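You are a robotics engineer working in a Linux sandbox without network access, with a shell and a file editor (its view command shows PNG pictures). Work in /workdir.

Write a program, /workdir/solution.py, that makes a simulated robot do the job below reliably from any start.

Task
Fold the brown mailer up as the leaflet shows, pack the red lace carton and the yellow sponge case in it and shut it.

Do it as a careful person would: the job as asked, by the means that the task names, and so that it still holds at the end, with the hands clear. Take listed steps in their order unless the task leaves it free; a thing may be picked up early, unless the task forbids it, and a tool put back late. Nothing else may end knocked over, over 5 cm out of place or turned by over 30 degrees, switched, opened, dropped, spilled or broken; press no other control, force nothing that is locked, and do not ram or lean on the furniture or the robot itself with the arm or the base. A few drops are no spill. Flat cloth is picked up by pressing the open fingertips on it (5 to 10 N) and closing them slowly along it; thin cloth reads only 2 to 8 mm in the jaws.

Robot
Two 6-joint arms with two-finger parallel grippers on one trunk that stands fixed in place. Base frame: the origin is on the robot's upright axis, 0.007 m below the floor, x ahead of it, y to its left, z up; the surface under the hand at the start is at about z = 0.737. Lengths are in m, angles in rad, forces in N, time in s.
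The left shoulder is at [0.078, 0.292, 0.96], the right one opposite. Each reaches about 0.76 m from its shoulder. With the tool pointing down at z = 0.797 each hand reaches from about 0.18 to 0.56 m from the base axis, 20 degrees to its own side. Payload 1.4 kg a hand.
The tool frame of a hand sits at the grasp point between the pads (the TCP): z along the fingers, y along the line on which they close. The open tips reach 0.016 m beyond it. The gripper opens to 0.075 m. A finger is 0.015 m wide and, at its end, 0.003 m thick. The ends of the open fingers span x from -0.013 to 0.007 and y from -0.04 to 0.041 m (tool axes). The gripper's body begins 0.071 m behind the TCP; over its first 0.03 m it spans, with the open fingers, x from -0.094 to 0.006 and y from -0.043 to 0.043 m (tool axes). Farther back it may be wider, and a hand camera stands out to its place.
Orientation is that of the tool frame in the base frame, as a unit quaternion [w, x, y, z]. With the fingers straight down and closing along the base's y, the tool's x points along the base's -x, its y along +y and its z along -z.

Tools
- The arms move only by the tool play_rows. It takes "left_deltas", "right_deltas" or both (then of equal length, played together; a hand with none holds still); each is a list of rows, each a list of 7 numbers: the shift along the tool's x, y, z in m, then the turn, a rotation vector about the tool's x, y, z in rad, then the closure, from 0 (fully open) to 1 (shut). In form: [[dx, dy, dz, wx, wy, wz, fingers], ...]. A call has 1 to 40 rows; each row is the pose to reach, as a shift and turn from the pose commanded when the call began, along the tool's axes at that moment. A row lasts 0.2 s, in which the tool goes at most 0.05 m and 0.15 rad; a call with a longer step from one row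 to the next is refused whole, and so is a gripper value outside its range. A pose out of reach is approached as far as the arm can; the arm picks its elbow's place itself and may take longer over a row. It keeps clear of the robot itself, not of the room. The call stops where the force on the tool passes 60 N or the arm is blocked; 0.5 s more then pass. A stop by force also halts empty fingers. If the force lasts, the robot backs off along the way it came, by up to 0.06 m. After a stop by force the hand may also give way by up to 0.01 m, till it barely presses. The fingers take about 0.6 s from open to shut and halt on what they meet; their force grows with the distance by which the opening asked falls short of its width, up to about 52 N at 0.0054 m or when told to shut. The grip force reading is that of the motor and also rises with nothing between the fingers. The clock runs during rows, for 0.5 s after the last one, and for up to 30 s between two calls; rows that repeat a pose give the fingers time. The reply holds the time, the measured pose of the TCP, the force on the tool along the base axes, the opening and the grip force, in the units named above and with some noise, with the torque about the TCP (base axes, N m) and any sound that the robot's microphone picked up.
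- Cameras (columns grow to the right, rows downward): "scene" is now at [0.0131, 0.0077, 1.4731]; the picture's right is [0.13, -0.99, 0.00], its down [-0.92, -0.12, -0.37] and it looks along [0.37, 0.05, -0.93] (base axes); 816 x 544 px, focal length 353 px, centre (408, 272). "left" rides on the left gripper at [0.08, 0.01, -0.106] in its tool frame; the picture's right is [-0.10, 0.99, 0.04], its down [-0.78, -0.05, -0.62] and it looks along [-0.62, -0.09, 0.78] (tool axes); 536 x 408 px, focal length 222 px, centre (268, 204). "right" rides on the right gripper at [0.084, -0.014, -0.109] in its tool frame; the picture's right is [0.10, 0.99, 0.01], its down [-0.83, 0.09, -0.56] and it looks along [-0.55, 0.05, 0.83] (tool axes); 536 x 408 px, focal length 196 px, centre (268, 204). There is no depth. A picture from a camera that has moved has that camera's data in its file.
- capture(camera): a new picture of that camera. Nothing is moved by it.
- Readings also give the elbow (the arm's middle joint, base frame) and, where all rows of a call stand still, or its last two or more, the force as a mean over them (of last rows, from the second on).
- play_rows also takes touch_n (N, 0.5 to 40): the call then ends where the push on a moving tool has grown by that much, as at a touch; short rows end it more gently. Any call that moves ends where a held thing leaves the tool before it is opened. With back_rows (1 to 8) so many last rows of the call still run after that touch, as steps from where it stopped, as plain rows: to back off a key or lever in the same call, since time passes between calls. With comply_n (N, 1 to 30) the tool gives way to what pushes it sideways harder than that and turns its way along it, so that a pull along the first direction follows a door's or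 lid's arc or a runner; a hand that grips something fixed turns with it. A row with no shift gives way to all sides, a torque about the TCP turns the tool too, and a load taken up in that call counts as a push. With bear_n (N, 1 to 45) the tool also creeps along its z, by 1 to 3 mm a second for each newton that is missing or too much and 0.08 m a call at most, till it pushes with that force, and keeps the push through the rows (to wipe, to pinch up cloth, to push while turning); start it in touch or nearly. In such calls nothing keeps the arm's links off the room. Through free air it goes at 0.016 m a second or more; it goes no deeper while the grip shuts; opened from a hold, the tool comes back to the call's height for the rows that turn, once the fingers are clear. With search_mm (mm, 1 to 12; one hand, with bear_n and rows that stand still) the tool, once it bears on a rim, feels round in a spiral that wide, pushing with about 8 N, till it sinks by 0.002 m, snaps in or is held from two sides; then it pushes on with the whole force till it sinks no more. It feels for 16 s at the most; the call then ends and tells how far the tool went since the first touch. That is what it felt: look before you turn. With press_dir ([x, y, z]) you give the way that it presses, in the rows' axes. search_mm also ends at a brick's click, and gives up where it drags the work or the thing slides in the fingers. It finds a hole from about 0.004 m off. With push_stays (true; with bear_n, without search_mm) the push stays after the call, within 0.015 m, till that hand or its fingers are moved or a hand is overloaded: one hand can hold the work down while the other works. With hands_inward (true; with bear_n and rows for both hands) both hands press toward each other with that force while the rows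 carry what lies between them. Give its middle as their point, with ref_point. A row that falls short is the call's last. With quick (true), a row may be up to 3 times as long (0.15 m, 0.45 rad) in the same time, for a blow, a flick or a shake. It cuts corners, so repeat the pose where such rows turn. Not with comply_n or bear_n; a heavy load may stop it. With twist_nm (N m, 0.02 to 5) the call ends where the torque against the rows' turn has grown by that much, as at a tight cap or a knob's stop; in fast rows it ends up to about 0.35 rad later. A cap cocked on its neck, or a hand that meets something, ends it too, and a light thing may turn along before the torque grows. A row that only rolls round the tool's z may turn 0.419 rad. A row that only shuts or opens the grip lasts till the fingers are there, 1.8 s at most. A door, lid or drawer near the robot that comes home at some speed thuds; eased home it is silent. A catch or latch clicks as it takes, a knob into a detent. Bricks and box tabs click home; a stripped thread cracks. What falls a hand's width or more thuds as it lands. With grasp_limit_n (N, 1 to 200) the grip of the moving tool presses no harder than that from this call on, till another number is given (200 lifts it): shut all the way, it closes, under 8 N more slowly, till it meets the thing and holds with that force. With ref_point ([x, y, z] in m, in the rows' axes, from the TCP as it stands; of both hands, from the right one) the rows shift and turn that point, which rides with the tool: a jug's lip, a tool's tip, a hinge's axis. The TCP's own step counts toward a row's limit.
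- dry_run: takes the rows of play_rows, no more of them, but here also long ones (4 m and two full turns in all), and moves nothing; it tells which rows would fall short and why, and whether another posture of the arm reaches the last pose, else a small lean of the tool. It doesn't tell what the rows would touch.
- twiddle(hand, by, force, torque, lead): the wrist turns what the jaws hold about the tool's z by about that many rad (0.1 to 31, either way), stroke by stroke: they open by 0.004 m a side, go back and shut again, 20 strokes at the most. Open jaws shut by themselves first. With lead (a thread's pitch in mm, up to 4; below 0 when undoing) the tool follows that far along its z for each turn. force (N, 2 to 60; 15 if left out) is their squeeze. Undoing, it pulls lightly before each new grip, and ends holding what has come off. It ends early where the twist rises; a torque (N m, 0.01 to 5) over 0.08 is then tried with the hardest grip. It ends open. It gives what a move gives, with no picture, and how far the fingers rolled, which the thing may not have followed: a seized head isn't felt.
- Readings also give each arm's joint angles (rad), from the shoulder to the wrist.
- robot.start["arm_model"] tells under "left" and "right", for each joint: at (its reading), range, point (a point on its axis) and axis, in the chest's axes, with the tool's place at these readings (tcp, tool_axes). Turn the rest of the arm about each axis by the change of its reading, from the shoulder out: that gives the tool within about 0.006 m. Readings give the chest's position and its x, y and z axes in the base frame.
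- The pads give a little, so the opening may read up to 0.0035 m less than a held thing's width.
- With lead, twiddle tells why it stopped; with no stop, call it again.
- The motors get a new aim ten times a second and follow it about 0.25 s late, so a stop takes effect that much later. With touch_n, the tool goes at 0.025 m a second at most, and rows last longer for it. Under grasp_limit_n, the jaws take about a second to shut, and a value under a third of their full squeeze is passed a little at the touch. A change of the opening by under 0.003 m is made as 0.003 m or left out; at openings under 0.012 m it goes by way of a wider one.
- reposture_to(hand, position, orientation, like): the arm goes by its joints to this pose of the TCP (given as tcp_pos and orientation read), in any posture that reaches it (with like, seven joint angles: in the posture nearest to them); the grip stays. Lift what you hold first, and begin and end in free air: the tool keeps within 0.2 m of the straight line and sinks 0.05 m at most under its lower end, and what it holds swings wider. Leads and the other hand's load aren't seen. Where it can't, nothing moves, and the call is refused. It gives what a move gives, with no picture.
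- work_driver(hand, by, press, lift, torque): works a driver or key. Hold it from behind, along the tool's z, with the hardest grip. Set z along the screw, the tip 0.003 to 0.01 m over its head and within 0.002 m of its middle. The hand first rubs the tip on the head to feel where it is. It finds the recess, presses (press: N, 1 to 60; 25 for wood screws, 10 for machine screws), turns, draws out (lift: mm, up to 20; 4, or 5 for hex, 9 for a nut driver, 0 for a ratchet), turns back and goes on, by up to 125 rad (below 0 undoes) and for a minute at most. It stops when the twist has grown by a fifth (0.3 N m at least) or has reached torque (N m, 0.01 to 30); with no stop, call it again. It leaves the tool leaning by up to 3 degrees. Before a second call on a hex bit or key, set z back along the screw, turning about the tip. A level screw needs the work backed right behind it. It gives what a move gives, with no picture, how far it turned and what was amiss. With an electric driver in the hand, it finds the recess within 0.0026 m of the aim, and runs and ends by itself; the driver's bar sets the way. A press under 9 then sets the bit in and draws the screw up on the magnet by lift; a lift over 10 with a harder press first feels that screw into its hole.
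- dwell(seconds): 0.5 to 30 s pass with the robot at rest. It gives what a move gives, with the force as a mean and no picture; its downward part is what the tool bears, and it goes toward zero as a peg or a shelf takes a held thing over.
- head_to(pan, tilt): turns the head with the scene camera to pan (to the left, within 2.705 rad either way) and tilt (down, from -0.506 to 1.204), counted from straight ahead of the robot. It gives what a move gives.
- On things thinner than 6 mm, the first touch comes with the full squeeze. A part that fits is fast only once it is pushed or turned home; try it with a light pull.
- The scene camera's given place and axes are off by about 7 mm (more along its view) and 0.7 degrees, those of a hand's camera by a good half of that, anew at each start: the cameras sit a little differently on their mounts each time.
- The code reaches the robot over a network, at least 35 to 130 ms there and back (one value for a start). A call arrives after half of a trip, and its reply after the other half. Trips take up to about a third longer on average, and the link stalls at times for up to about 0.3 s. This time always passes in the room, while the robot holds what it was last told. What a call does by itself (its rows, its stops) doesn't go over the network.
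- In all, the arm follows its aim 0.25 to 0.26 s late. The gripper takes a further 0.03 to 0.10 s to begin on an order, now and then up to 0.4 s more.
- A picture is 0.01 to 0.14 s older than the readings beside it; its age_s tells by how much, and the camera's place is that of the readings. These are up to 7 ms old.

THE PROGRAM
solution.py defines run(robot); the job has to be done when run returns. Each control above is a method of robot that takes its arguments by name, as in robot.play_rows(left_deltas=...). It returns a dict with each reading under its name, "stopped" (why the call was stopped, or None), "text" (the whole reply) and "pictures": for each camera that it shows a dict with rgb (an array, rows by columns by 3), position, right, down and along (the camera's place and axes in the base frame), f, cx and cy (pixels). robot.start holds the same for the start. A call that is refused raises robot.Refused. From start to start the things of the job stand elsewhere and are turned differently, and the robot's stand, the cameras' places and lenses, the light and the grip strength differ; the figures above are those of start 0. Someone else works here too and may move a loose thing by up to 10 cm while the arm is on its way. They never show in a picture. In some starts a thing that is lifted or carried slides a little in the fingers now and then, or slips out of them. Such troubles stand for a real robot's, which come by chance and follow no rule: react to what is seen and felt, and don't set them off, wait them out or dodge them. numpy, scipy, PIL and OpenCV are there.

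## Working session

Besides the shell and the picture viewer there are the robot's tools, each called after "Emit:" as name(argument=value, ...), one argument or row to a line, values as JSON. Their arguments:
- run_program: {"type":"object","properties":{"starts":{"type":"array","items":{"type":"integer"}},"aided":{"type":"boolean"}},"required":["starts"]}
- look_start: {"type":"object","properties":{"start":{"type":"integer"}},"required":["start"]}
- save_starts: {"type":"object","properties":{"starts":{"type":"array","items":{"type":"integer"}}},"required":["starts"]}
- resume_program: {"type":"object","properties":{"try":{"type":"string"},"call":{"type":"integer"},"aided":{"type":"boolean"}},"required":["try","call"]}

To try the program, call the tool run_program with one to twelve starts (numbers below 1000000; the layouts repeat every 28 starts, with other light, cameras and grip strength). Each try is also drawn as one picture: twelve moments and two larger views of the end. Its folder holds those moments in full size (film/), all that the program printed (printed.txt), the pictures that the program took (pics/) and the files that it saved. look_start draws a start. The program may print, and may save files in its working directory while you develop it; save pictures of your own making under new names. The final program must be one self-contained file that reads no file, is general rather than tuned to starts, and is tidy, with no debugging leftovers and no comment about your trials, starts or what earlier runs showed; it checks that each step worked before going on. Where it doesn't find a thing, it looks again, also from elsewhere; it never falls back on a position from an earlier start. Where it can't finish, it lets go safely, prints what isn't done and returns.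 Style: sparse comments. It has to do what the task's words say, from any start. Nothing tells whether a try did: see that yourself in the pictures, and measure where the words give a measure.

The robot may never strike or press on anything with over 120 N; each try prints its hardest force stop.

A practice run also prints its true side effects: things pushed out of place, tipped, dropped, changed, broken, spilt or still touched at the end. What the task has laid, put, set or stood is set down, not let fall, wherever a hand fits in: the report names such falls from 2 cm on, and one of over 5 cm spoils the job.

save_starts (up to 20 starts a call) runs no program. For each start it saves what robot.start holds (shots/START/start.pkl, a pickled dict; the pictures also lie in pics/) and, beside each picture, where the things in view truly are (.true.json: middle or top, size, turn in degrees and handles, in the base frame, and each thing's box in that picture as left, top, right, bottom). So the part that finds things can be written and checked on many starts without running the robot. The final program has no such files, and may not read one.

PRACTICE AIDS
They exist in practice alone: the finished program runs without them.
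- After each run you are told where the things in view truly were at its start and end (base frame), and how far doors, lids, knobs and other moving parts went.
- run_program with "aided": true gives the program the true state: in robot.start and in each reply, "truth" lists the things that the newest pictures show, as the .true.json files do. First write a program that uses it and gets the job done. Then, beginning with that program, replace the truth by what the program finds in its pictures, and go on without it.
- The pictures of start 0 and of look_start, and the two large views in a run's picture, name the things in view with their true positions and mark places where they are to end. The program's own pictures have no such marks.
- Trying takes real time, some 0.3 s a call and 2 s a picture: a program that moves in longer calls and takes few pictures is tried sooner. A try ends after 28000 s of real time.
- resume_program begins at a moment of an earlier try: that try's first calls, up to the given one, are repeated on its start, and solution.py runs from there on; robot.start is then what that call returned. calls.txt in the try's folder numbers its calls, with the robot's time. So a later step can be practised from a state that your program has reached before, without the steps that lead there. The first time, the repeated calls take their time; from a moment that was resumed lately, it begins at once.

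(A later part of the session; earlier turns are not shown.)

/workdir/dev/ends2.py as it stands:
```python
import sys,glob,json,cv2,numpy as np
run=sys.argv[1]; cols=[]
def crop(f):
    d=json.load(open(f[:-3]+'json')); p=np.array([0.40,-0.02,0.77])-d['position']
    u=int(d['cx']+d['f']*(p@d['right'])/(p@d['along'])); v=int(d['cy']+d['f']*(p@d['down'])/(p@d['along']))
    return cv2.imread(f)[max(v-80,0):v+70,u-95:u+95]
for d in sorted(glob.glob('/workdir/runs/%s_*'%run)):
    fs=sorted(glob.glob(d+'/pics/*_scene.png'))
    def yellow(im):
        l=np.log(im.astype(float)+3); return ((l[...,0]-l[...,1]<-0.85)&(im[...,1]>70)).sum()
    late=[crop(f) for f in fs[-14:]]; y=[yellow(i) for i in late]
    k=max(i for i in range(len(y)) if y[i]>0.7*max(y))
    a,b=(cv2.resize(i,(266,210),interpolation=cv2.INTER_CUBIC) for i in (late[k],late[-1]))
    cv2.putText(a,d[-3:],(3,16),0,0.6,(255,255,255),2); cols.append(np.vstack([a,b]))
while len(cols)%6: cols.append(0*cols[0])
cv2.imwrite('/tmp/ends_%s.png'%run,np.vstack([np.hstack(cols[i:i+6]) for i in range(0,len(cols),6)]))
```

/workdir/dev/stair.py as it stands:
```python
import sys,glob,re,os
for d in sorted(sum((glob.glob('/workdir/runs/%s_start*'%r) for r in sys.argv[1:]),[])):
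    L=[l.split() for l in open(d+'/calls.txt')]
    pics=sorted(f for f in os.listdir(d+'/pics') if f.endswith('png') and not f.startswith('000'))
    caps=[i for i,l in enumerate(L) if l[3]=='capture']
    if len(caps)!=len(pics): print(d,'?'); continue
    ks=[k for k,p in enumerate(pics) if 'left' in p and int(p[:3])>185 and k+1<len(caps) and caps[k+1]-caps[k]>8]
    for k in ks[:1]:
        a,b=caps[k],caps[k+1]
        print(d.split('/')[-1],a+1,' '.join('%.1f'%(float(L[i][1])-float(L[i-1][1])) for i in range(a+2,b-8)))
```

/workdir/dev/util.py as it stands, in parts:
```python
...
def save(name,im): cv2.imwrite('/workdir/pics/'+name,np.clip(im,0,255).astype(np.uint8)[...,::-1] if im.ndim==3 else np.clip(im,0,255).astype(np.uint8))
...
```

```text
truly, parts that move: brown mailer left wall top turns from 90 (shut) to 0 (open) degrees: 0 at the start, 0 to 99.2 on the way, 91 at the end; brown mailer left outer wall turns from 90 (shut) to 0 (open) degrees: 0 at the start, -0.2 to 90.4 on the way, 89.6 at the end; brown mailer left inner wall turns from 90 (shut) to 0 (open) degrees: 0 at the start, 0 to 111 on the way, 88.3 at the end; brown mailer right outer wall turns from 90 (shut) to 0 (open) degrees: 0 at the start, 0 to 90.4 on the way, 89.6 at the end; brown mailer right front ear turns from 90 (shut) to 0 (open) degrees: -0 at the start, -48.2 to 147.8 on the way, 89.6 at the end; brown mailer right wall top turns from 90 (shut) to 0 (open) degrees: 0 at the start, 0 to 99.2 on the way, 90.8 at the end; brown mailer left front ear turns from 90 (shut) to 0 (open) degrees: -0 at the start, -48.2 to 148.6 on the way, 89.6 at the end; brown mailer left back ear turns from 90 (shut) to 0 (open) degrees: 0 at the start, 0 to 148 on the way, 89.6 at the end

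start 394: the program ran to its end; ended at 638 s after 290 calls; force stops 0; side effects: none; picture: runs/169_start394/film.png
truly, at the start (base frame, m): brown mailer middle [0.402, -0.077, 0.732], turned -97.0 degrees; red lace carton middle [0.331, 0.293, 0.74], turned 80.0 degrees; brown mailer inside top [0.406, -0.078, 0.734], turned -97.0 degrees; yellow sponge case middle [0.4, -0.414, 0.74], turned -112.0 degrees; brown mailer right front ear middle [0.289, -0.199, 0.732], turned to -0.0 degrees (shut 90.0, open 0.0); brown mailer left front ear middle [0.323, 0.068, 0.732], turned to -0.0 degrees (shut 90.0, open 0.0); brown mailer right outer wall middle [0.384, -0.216, 0.732], turned to 0.0 degrees (shut 90.0, open 0.0); brown mailer front wall middle [0.305, -0.065, 0.732], turned to 0.0 degrees (shut 90.0, open 0.0); brown mailer right wall top middle [0.38, -0.251, 0.732], turned to 0.0 degrees (shut 90.0, open 0.0); brown mailer right inner wall middle [0.376, -0.285, 0.732], turned to 0.0 degrees (shut 90.0, open 0.0); brown mailer left outer wall middle [0.42, 0.061, 0.732], turned to 0.0 degrees (shut 90.0, open 0.0); brown mailer left wall top middle [0.424, 0.096, 0.732], turned to 0.0 degrees (shut 90.0, open 0.0); brown mailer left inner wall middle [0.428, 0.13, 0.732], turned to 0.0 degrees (shut 90.0, open 0.0); brown mailer right back ear middle [0.481, -0.223, 0.732], turned to 0.0 degrees (shut 90.0, open 0.0); brown mailer back wall middle [0.499, -0.09, 0.732], turned to -0.0 degrees (shut 90.0, open 0.0); brown mailer left back ear middle [0.515, 0.044, 0.732], turned to 0.0 degrees (shut 90.0, open 0.0)
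truly, at the end (base frame, m): red lace carton middle [0.43, 0.02, 0.743], turned -1.0 degrees; brown mailer right wall top middle [0.419, -0.125, 0.795], turned to 91.6 degrees (shut 90.0, open 0.0); brown mailer right outer wall middle [0.419, -0.129, 0.764], turned to 89.6 degrees (shut 90.0, open 0.0); brown mailer right inner wall middle [0.419, -0.122, 0.764], turned to 87.7 degrees (shut 90.0, open 0.0); brown mailer right lid wing middle [0.418, -0.118, 0.769], turned to 89.1 degrees (shut 90.0, open 0.0); brown mailer left wall top middle [0.421, 0.085, 0.795], turned to 93.0 degrees (shut 90.0, open 0.0); brown mailer left outer wall middle [0.421, 0.088, 0.764], turned to 89.6 degrees (shut 90.0, open 0.0); brown mailer left inner wall middle [0.421, 0.081, 0.764], turned to 86.3 degrees (shut 90.0, open 0.0); lace stud middle [0.654, 0.399, 0.747], turned -90.0 degrees; lace stud middle [0.654, 0.357, 0.747], turned -90.0 degrees; lace stud middle [0.653, 0.315, 0.747], turned -90.0 degrees; lace stud middle [0.653, 0.273, 0.747], turned -90.0 degrees; orange elastic lace middle [0.685, 0.399, 0.747]; orange elastic lace middle [0.685, 0.357, 0.747]; brown mailer front wall middle [0.353, -0.019, 0.763], turned to 89.2 degrees (shut 90.0, open 0.0); brown mailer lid middle [0.42, -0.02, 0.793], turned to 90.9 degrees (shut 90.0, open 0.0)
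truly, parts that move: brown mailer right front ear turns from 90 (shut) to 0 (open) degrees: -0 at the start, -42.8 to 147.2 on the way, 89.6 at the end; brown mailer left front ear turns from 90 (shut) to 0 (open) degrees: -0 at the start, -42.8 to 148.4 on the way, 89.6 at the end; brown mailer right outer wall turns from 90 (shut) to 0 (open) degrees: 0 at the start, 0 to 90.3 on the way, 89.6 at the end; brown mailer front wall turns from 90 (shut) to 0 (open) degrees: 0 at the start, 0 to 150.4 on the way, 89.2 at the end; brown mailer right wall top turns from 90 (shut) to 0 (open) degrees: 0 at the start, 0 to 99.1 on the way, 91.6 at the end; brown mailer right inner wall turns from 90 (shut) to 0 (open) degrees: 0 at the start, 0 to 111.3 on the way, 87.7 at the end; brown mailer left outer wall turns from 90 (shut) to 0 (open) degrees: 0 at the start, -0.1 to 90.4 on the way, 89.6 at the end; brown mailer left wall top turns from 90 (shut) to 0 (open) degrees: 0 at the start, 0 to 94.1 on the way, 93 at the end
```

```bash
cd /workdir && for s in $(seq 383 394); do echo "$s: [$(cat runs/169_start$s/printed.txt | tr '\n' '|')]"; done; python3 dev/ends2.py 169; for d in runs/168_start* runs/169_start*; do echo -n "${d##*start}: "; ls $d/pics/*.png | xargs -n1 basename | sed 's/.png//; s/_scene/s/; s/_left/L/; s/_right/R/' | tail -n +24 | tr '\n' ' '; echo; done
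```

```text
383: []
384: []
385: []
386: []
387: []
388: []
389: []
390: []
391: []
392: []
393: []
394: []
371: 079s 093s 099s 105s 111s 114s 115s 131s 142s 144L 147R 150s 151s 155s 183s 217s 218s 221L 241s 242s 245s 246s 249R 275s 276s 279R 298s 299s 300s 311s 312s 322s 323s 334s 336s 340R 349s 351R 355s 357R 358R 
372: 079s 093s 099s 105s 108s 109s 117s 132s 143s 145L 148R 151s 152s 156s 181s 211s 212s 215L 224L 231s 232s 235L 256s 257s 260s 261s 264R 277s 278s 281R 300s 301s 302s 313s 314s 324s 325s 336s 338s 342R 351s 353R 357s 359R 360R 
373: 079s 093s 099s 105s 108s 109s 117s 131s 142s 144L 147R 150s 151s 155s 187s 216s 217s 220L 240s 241s 244s 245s 248R 267s 268s 269s 280s 281s 291s 292s 303s 305s 309R 318s 320R 324s 326R 327R 
374: 079s 093s 099s 105s 108s 109s 125s 136s 138L 142R 144s 145s 149s 175s 205s 206s 209L 229s 230s 233s 234L 235R 236s 239R 258s 259s 260s 271s 272s 283s 284s 295s 297s 301R 310s 312R 316s 318R 319R 
375: 079s 093s 099s 105s 108s 109s 125s 136s 138L 142R 144s 145s 149s 181s 215s 216s 219L 239s 240s 243s 244s 247R 266s 267s 268s 279s 280s 290s 291s 302s 304s 308R 317s 319R 323s 325R 326R 
376: 079s 093s 099s 105s 108s 109s 117s 132s 143s 145L 148R 151s 152s 156s 181s 208s 209s 212L 232s 233s 236s 237s 240R 259s 260s 261s 272s 273s 284s 285s 296s 298s 302R 311s 313R 317s 319R 320R 
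377: 077s 091s 097s 103s 106s 107s 123s 134s 136L 139R 142s 143s 147s 173s 201s 202s 205L 225s 226s 229s 230s 233R 252s 253s 254s 265s 266s 277s 278s 289s 291s 295R 304s 306R 310s 312R 313R 
378: 079s 093s 099s 105s 108s 109s 117s 132s 143s 145L 148R 151s 152s 156s 182s 209s 210s 213L 233s 234s 237s 238s 241R 260s 261s 262s 273s 274s 285s 286s 297s 299s 303R 312s 314R 318s 320R 321R 
379: 079s 093s 099s 105s 108s 109s 125s 136s 138L 141R 144s 145s 149s 178s 208s 209s 212L 232s 233s 236s 237s 240R 259s 260s 261s 272s 273s 284s 285s 296s 298s 302R 311s 313R 317s 319R 320R 
380: 080s 094s 100s 106s 109s 110s 126s 137s 139L 142R 145s 146s 150s 175s 202s 203s 206L 226s 227s 230s 231s 234R 253s 254s 255s 266s 267s 278s 279s 290s 292s 296R 305s 307R 311s 313R 314R 
381: 079s 093s 099s 105s 108s 109s 117s 132s 143s 145L 148R 151s 152s 156s 182s 210s 211s 214L 234s 235s 238s 239s 242R 261s 262s 263s 274s 275s 286s 287s 298s 300s 304L 313s 315L 319s 321L 322L 
382: 079s 093s 099s 105s 108s 109s 125s 136s 138L 142R 144s 145s 149s 177s 240s 270s 271s 274L 294s 295s 298s 299s 302R 321s 322s 323s 333s 334s 344s 345s 356s 358s 362R 371s 373R 377s 379R 380R 
383: 079s 093s 099s 105s 108s 109s 125s 136s 138L 141R 144s 145s 149s 178s 208s 209s 212L 232s 233s 236s 237s 240R 259s 260s 261s 272s 273s 284s 285s 296s 298s 302L 311s 313L 317s 319L 320L 
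384: 079s 093s 099s 105s 111s 114s 115s 131s 142s 144L 147R 150s 151s 155s 196s 226s 227s 230L 266s 267s 270L 290s 291s 294s 295s 298R 317s 318s 319s 329s 330s 340s 341s 352s 354s 358L 367s 369L 373s 375L 376L 
385: 079s 093s 099s 105s 108s 109s 117s 132s 143s 145L 148R 151s 152s 156s 181s 208s 209s 212L 232s 233s 236s 237s 240R 259s 260s 261s 272s 273s 284s 285s 296s 298s 302L 311s 313L 317s 319L 320L 
386: 078s 092s 098s 104s 110s 113s 114s 130s 141s 143L 146R 149s 150s 154s 214s 243s 244s 247L 283s 284L 285s 288L 309s 310s 313s 314s 317R 336s 337s 338s 348s 349s 359s 360s 371s 373s 377L 386s 388L 392s 394L 395L 
387: 080s 094s 100s 106s 112s 118s 124s 127s 128s 136s 150s 156s 158s 159s 166s 180s 190s 192L 195R 197s 198s 202s 228s 256s 257s 260L 280s 281s 284s 285s 288R 307s 308s 309s 319s 320s 330s 331s 342s 344s 348R 357s 359R 363s 365R 366R 
388: 080s 094s 100s 106s 109s 110s 118s 133s 144s 146L 149R 152s 153s 157s 184s 226s 227s 230L 250s 251s 254s 255s 258R 277s 278s 279s 290s 291s 301s 302s 313s 315s 319R 328s 330R 334s 336R 337R 
389: 080s 094s 100s 106s 109s 110s 118s 133s 144s 146L 149R 152s 153s 157s 182s 211s 212s 215L 235s 236s 239s 240s 243R 262s 263s 264s 275s 276s 287s 288s 299s 301s 305R 314s 316R 320s 322R 323R 
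390: 080s 094s 100s 106s 109s 110s 126s 137s 139L 142R 145s 146s 150s 182s 211s 212s 215L 235s 236s 239s 240s 243R 262s 263s 264s 275s 276s 287s 288s 299s 301s 305R 314s 316R 320s 322R 323R 
391: 079s 093s 099s 105s 108s 109s 117s 132s 143s 145L 148R 151s 152s 156s 184s 211s 212s 215L 232s 233s 236L 257s 258s 261s 262s 265R 284s 285s 286s 297s 298s 308s 309s 320s 322s 326R 335s 337R 341s 343R 344R 
392: 080s 094s 100s 106s 109s 110s 118s 133s 144s 146L 149R 152s 153s 157s 184s 213s 214s 217L 232s 233s 236L 256s 257s 260s 261s 264R 283s 284s 285s 296s 297s 307s 308s 319s 321s 325L 334s 336L 340s 342L 343L 
393: 079s 093s 099s 105s 108s 109s 125s 136s 138L 142R 144s 145s 149s 174s 206s 207s 210L 230s 231s 234s 235s 238R 257s 258s 259s 270s 271s 282s 283s 294s 296s 300L 309s 311L 315s 317L 318L 
394: 078s 092s 098s 104s 107s 108s 116s 131s 142s 144L 147R 150s 151s 155s 181s 213s 214s 217L 237s 238s 241s 242s 245R 264s 265s 266s 277s 278s 288s 289s 300s 302s 306R 315s 317R 321s 323R 324R 
```

View /tmp/ends_169.png

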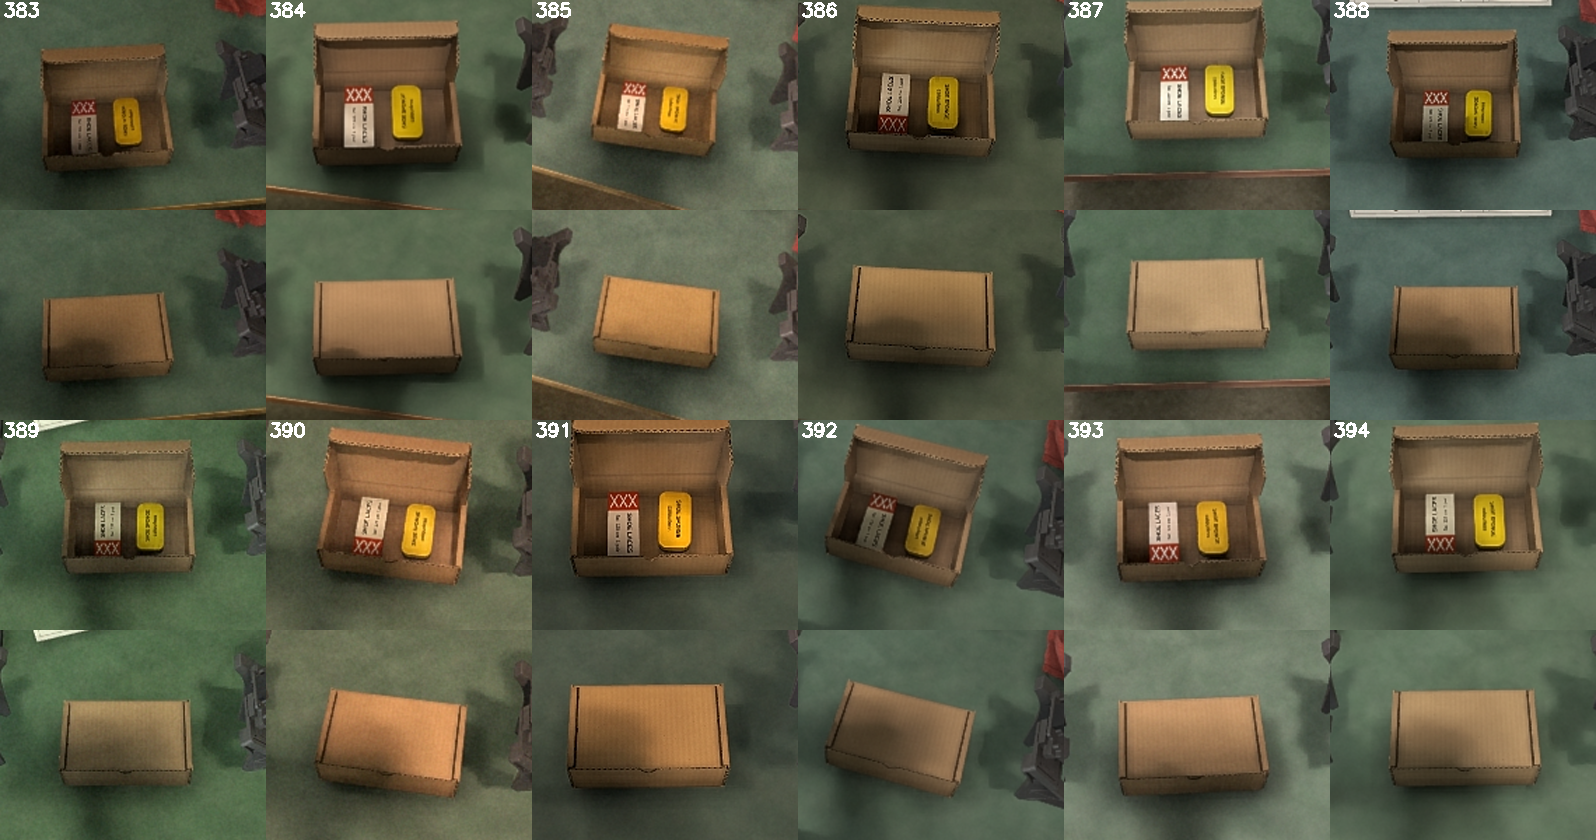

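```bash
cd /workdir && python3 - <<'E'
from PIL import Image, ImageDraw
rows=[('384',['226_scene','230_left','266_scene','270_left']),('386',['243_scene','247_left','285_scene','288_left']),('391',['211_scene','215_left','232_scene','236_left']),('392',['213_scene','217_left','232_scene','236_left']),('387',['136_scene','150_scene','158_scene','180_scene'])]
W,H=400,270
im=Image.new('RGB',(W*4,H*5))
for r,(s,ns) in enumerate(rows):
    for c,n in enumerate(ns):
        p=Image.open(f'runs/169_start{s}/pics/{n}.png').convert('RGB')
        if 'scene' in n: p=p.crop((60,80,660,480))
        p=p.resize((W,H)); ImageDraw.Draw(p).text((4,4),s+' '+n,fill='white'); im.paste(p,(c*W,r*H))
im.save('/tmp/rep_169.png')
E
python3 dev/stair.py 169; diff solution.py runs/169_start394/solution.py && echo same; grep -n "open(\|pickle\|truth\|np.save\|imwrite\|DEV" solution.py; grep -n "#" solution.py | head -20; head -20 solution.py
```

```text
169_start383 180 2.3 1.2 1.2 1.2 0.8 3.2 1.2 1.6 1.0
169_start384 197 2.3 1.2 1.2 1.3 1.2 1.3 1.2 1.2 1.3 1.2 1.1 1.2 1.2 1.3 1.2 1.2 1.3 1.2 1.3 1.2 1.2 1.3 1.2 1.3
169_start385 180 2.2 1.2 1.0 1.2 0.8 2.6 1.2 1.6 0.9
169_start386 213 2.2 1.2 1.4 1.1 1.2 1.1 1.2 1.2 1.1 1.2 1.1 1.2 1.1 1.2 1.1 1.2 1.2 1.1 1.2 1.1 1.2 1.1 1.2 1.1
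169_start387 225 2.3 1.2 1.1 1.3 0.8 2.1 1.2 1.7 1.1
169_start388 196 2.2 1.2 1.2 1.1 0.8 2.0 1.2 1.5 1.0
169_start389 182 2.2 1.2 1.2 1.2 0.8 2.9 1.2 1.6 1.0
169_start390 182 2.2 1.2 1.3 1.2 0.8 2.3 1.2 1.8 1.1
169_start391 183 2.2 1.2 1.2 1.0 1.0 0.9
169_start392 184 2.2 1.3 1.2 1.2
169_start393 178 2.2 1.1 1.2 1.2 0.8 3.0 1.2 1.5 1.0
169_start394 186 2.1 1.2 1.2 1.1 0.8 2.8 1.1 1.6 0.9
same
72:# ---------------------------------------------------------------- the arms
171:# ---------------------------------------------------------------- the mailer
268:# ---------------------------------------------------------------- seeing
585:# ---------------------------------------------------------------- moving
693:# ---------------------------------------------------------------- the job
1149:            # A back wall that springs down by itself throws the mailer over.
"""Folds the mailer, packs the carton and the case in it and shuts it.

Lengths are in mm; poses are 4x4 matrices. The box frame has its origin on the
table under the middle of the mailer's floor, X to the right, Y toward the lid.
"""
import re

import cv2
import numpy as np
from scipy.ndimage import map_coordinates
from scipy.optimize import least_squares
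from scipy.spatial.transform import Rotation

HANDS = ("left", "right")
SIDE = {"left": -1, "right": 1}
OTHER = {"left": "right", "right": "left"}
MAX_OPENING = 75.0
ITEMS = {"carton": (46, 110, 18), "case": (48, 96, 18)}
```

View /tmp/rep_169.png

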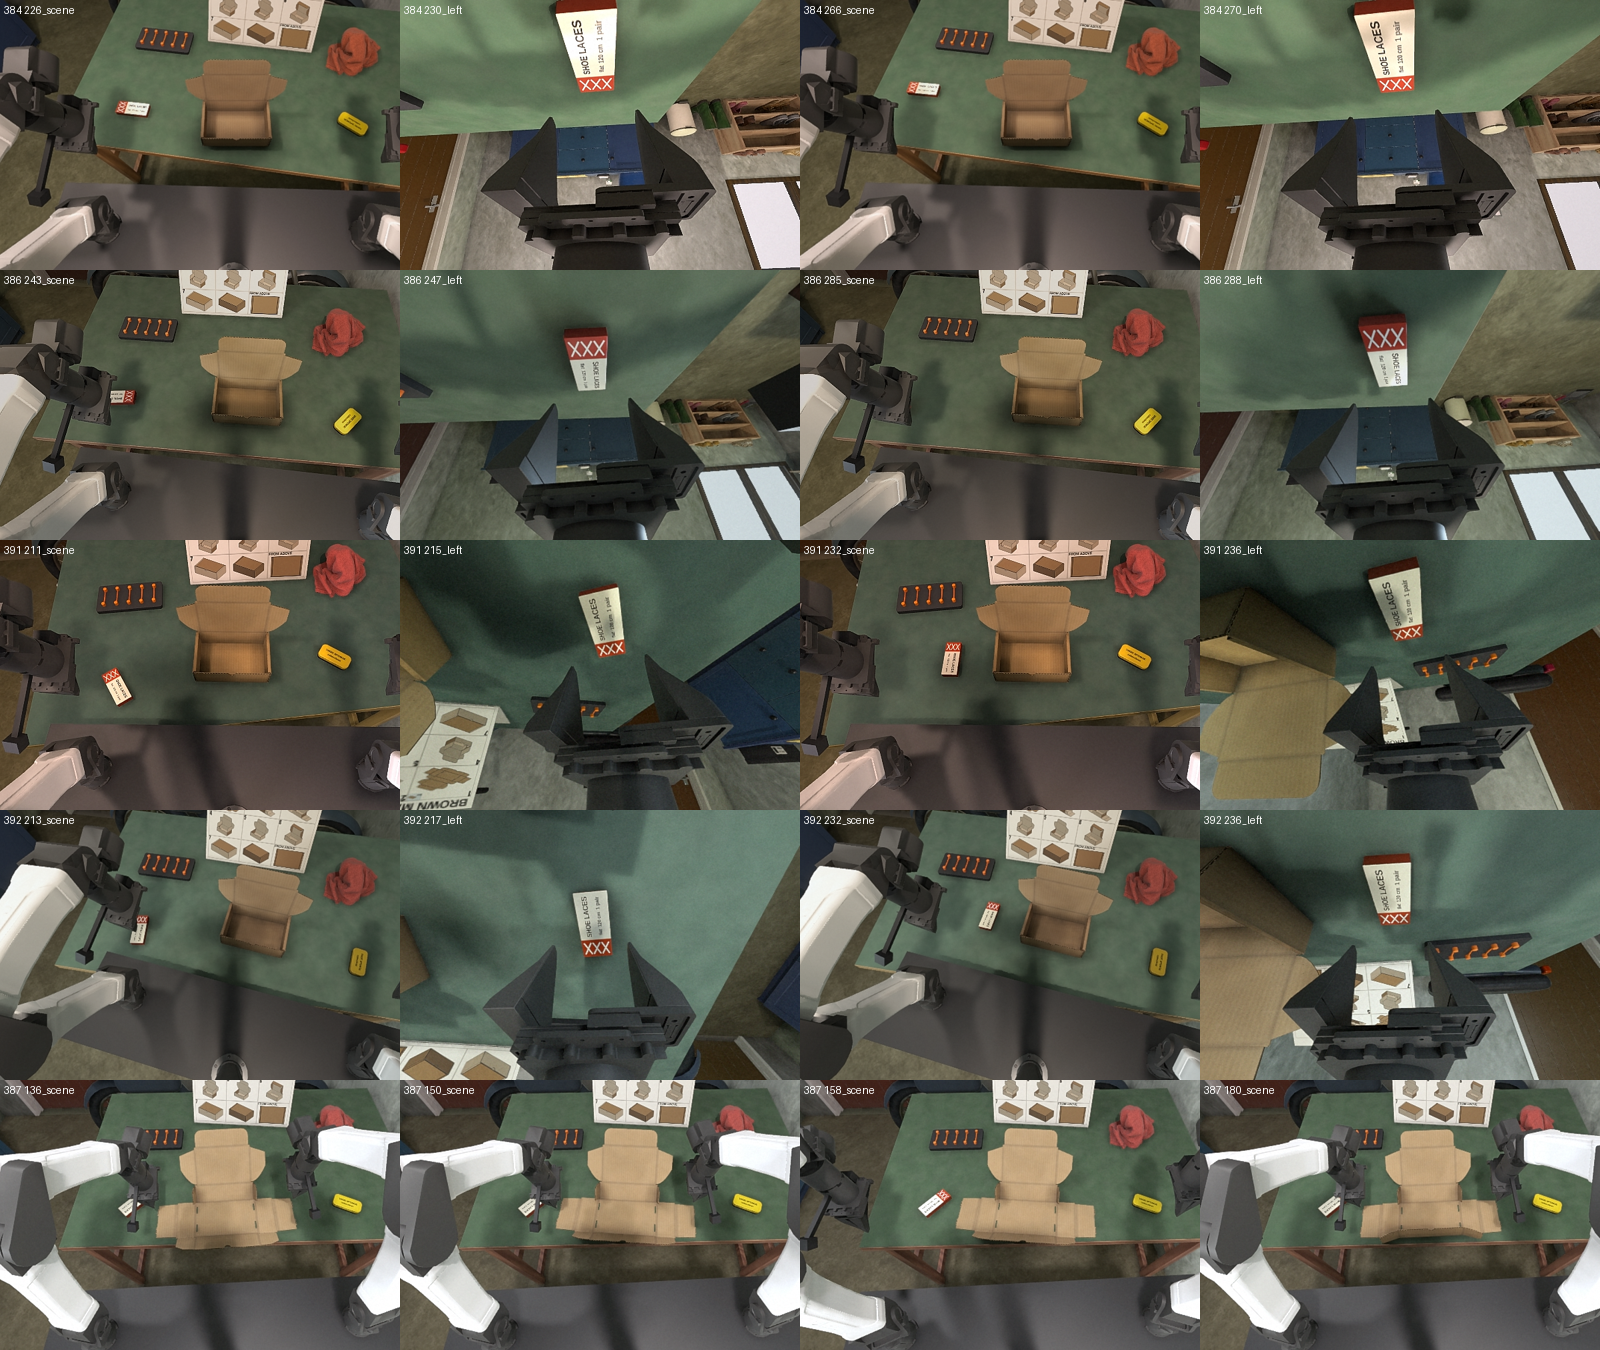

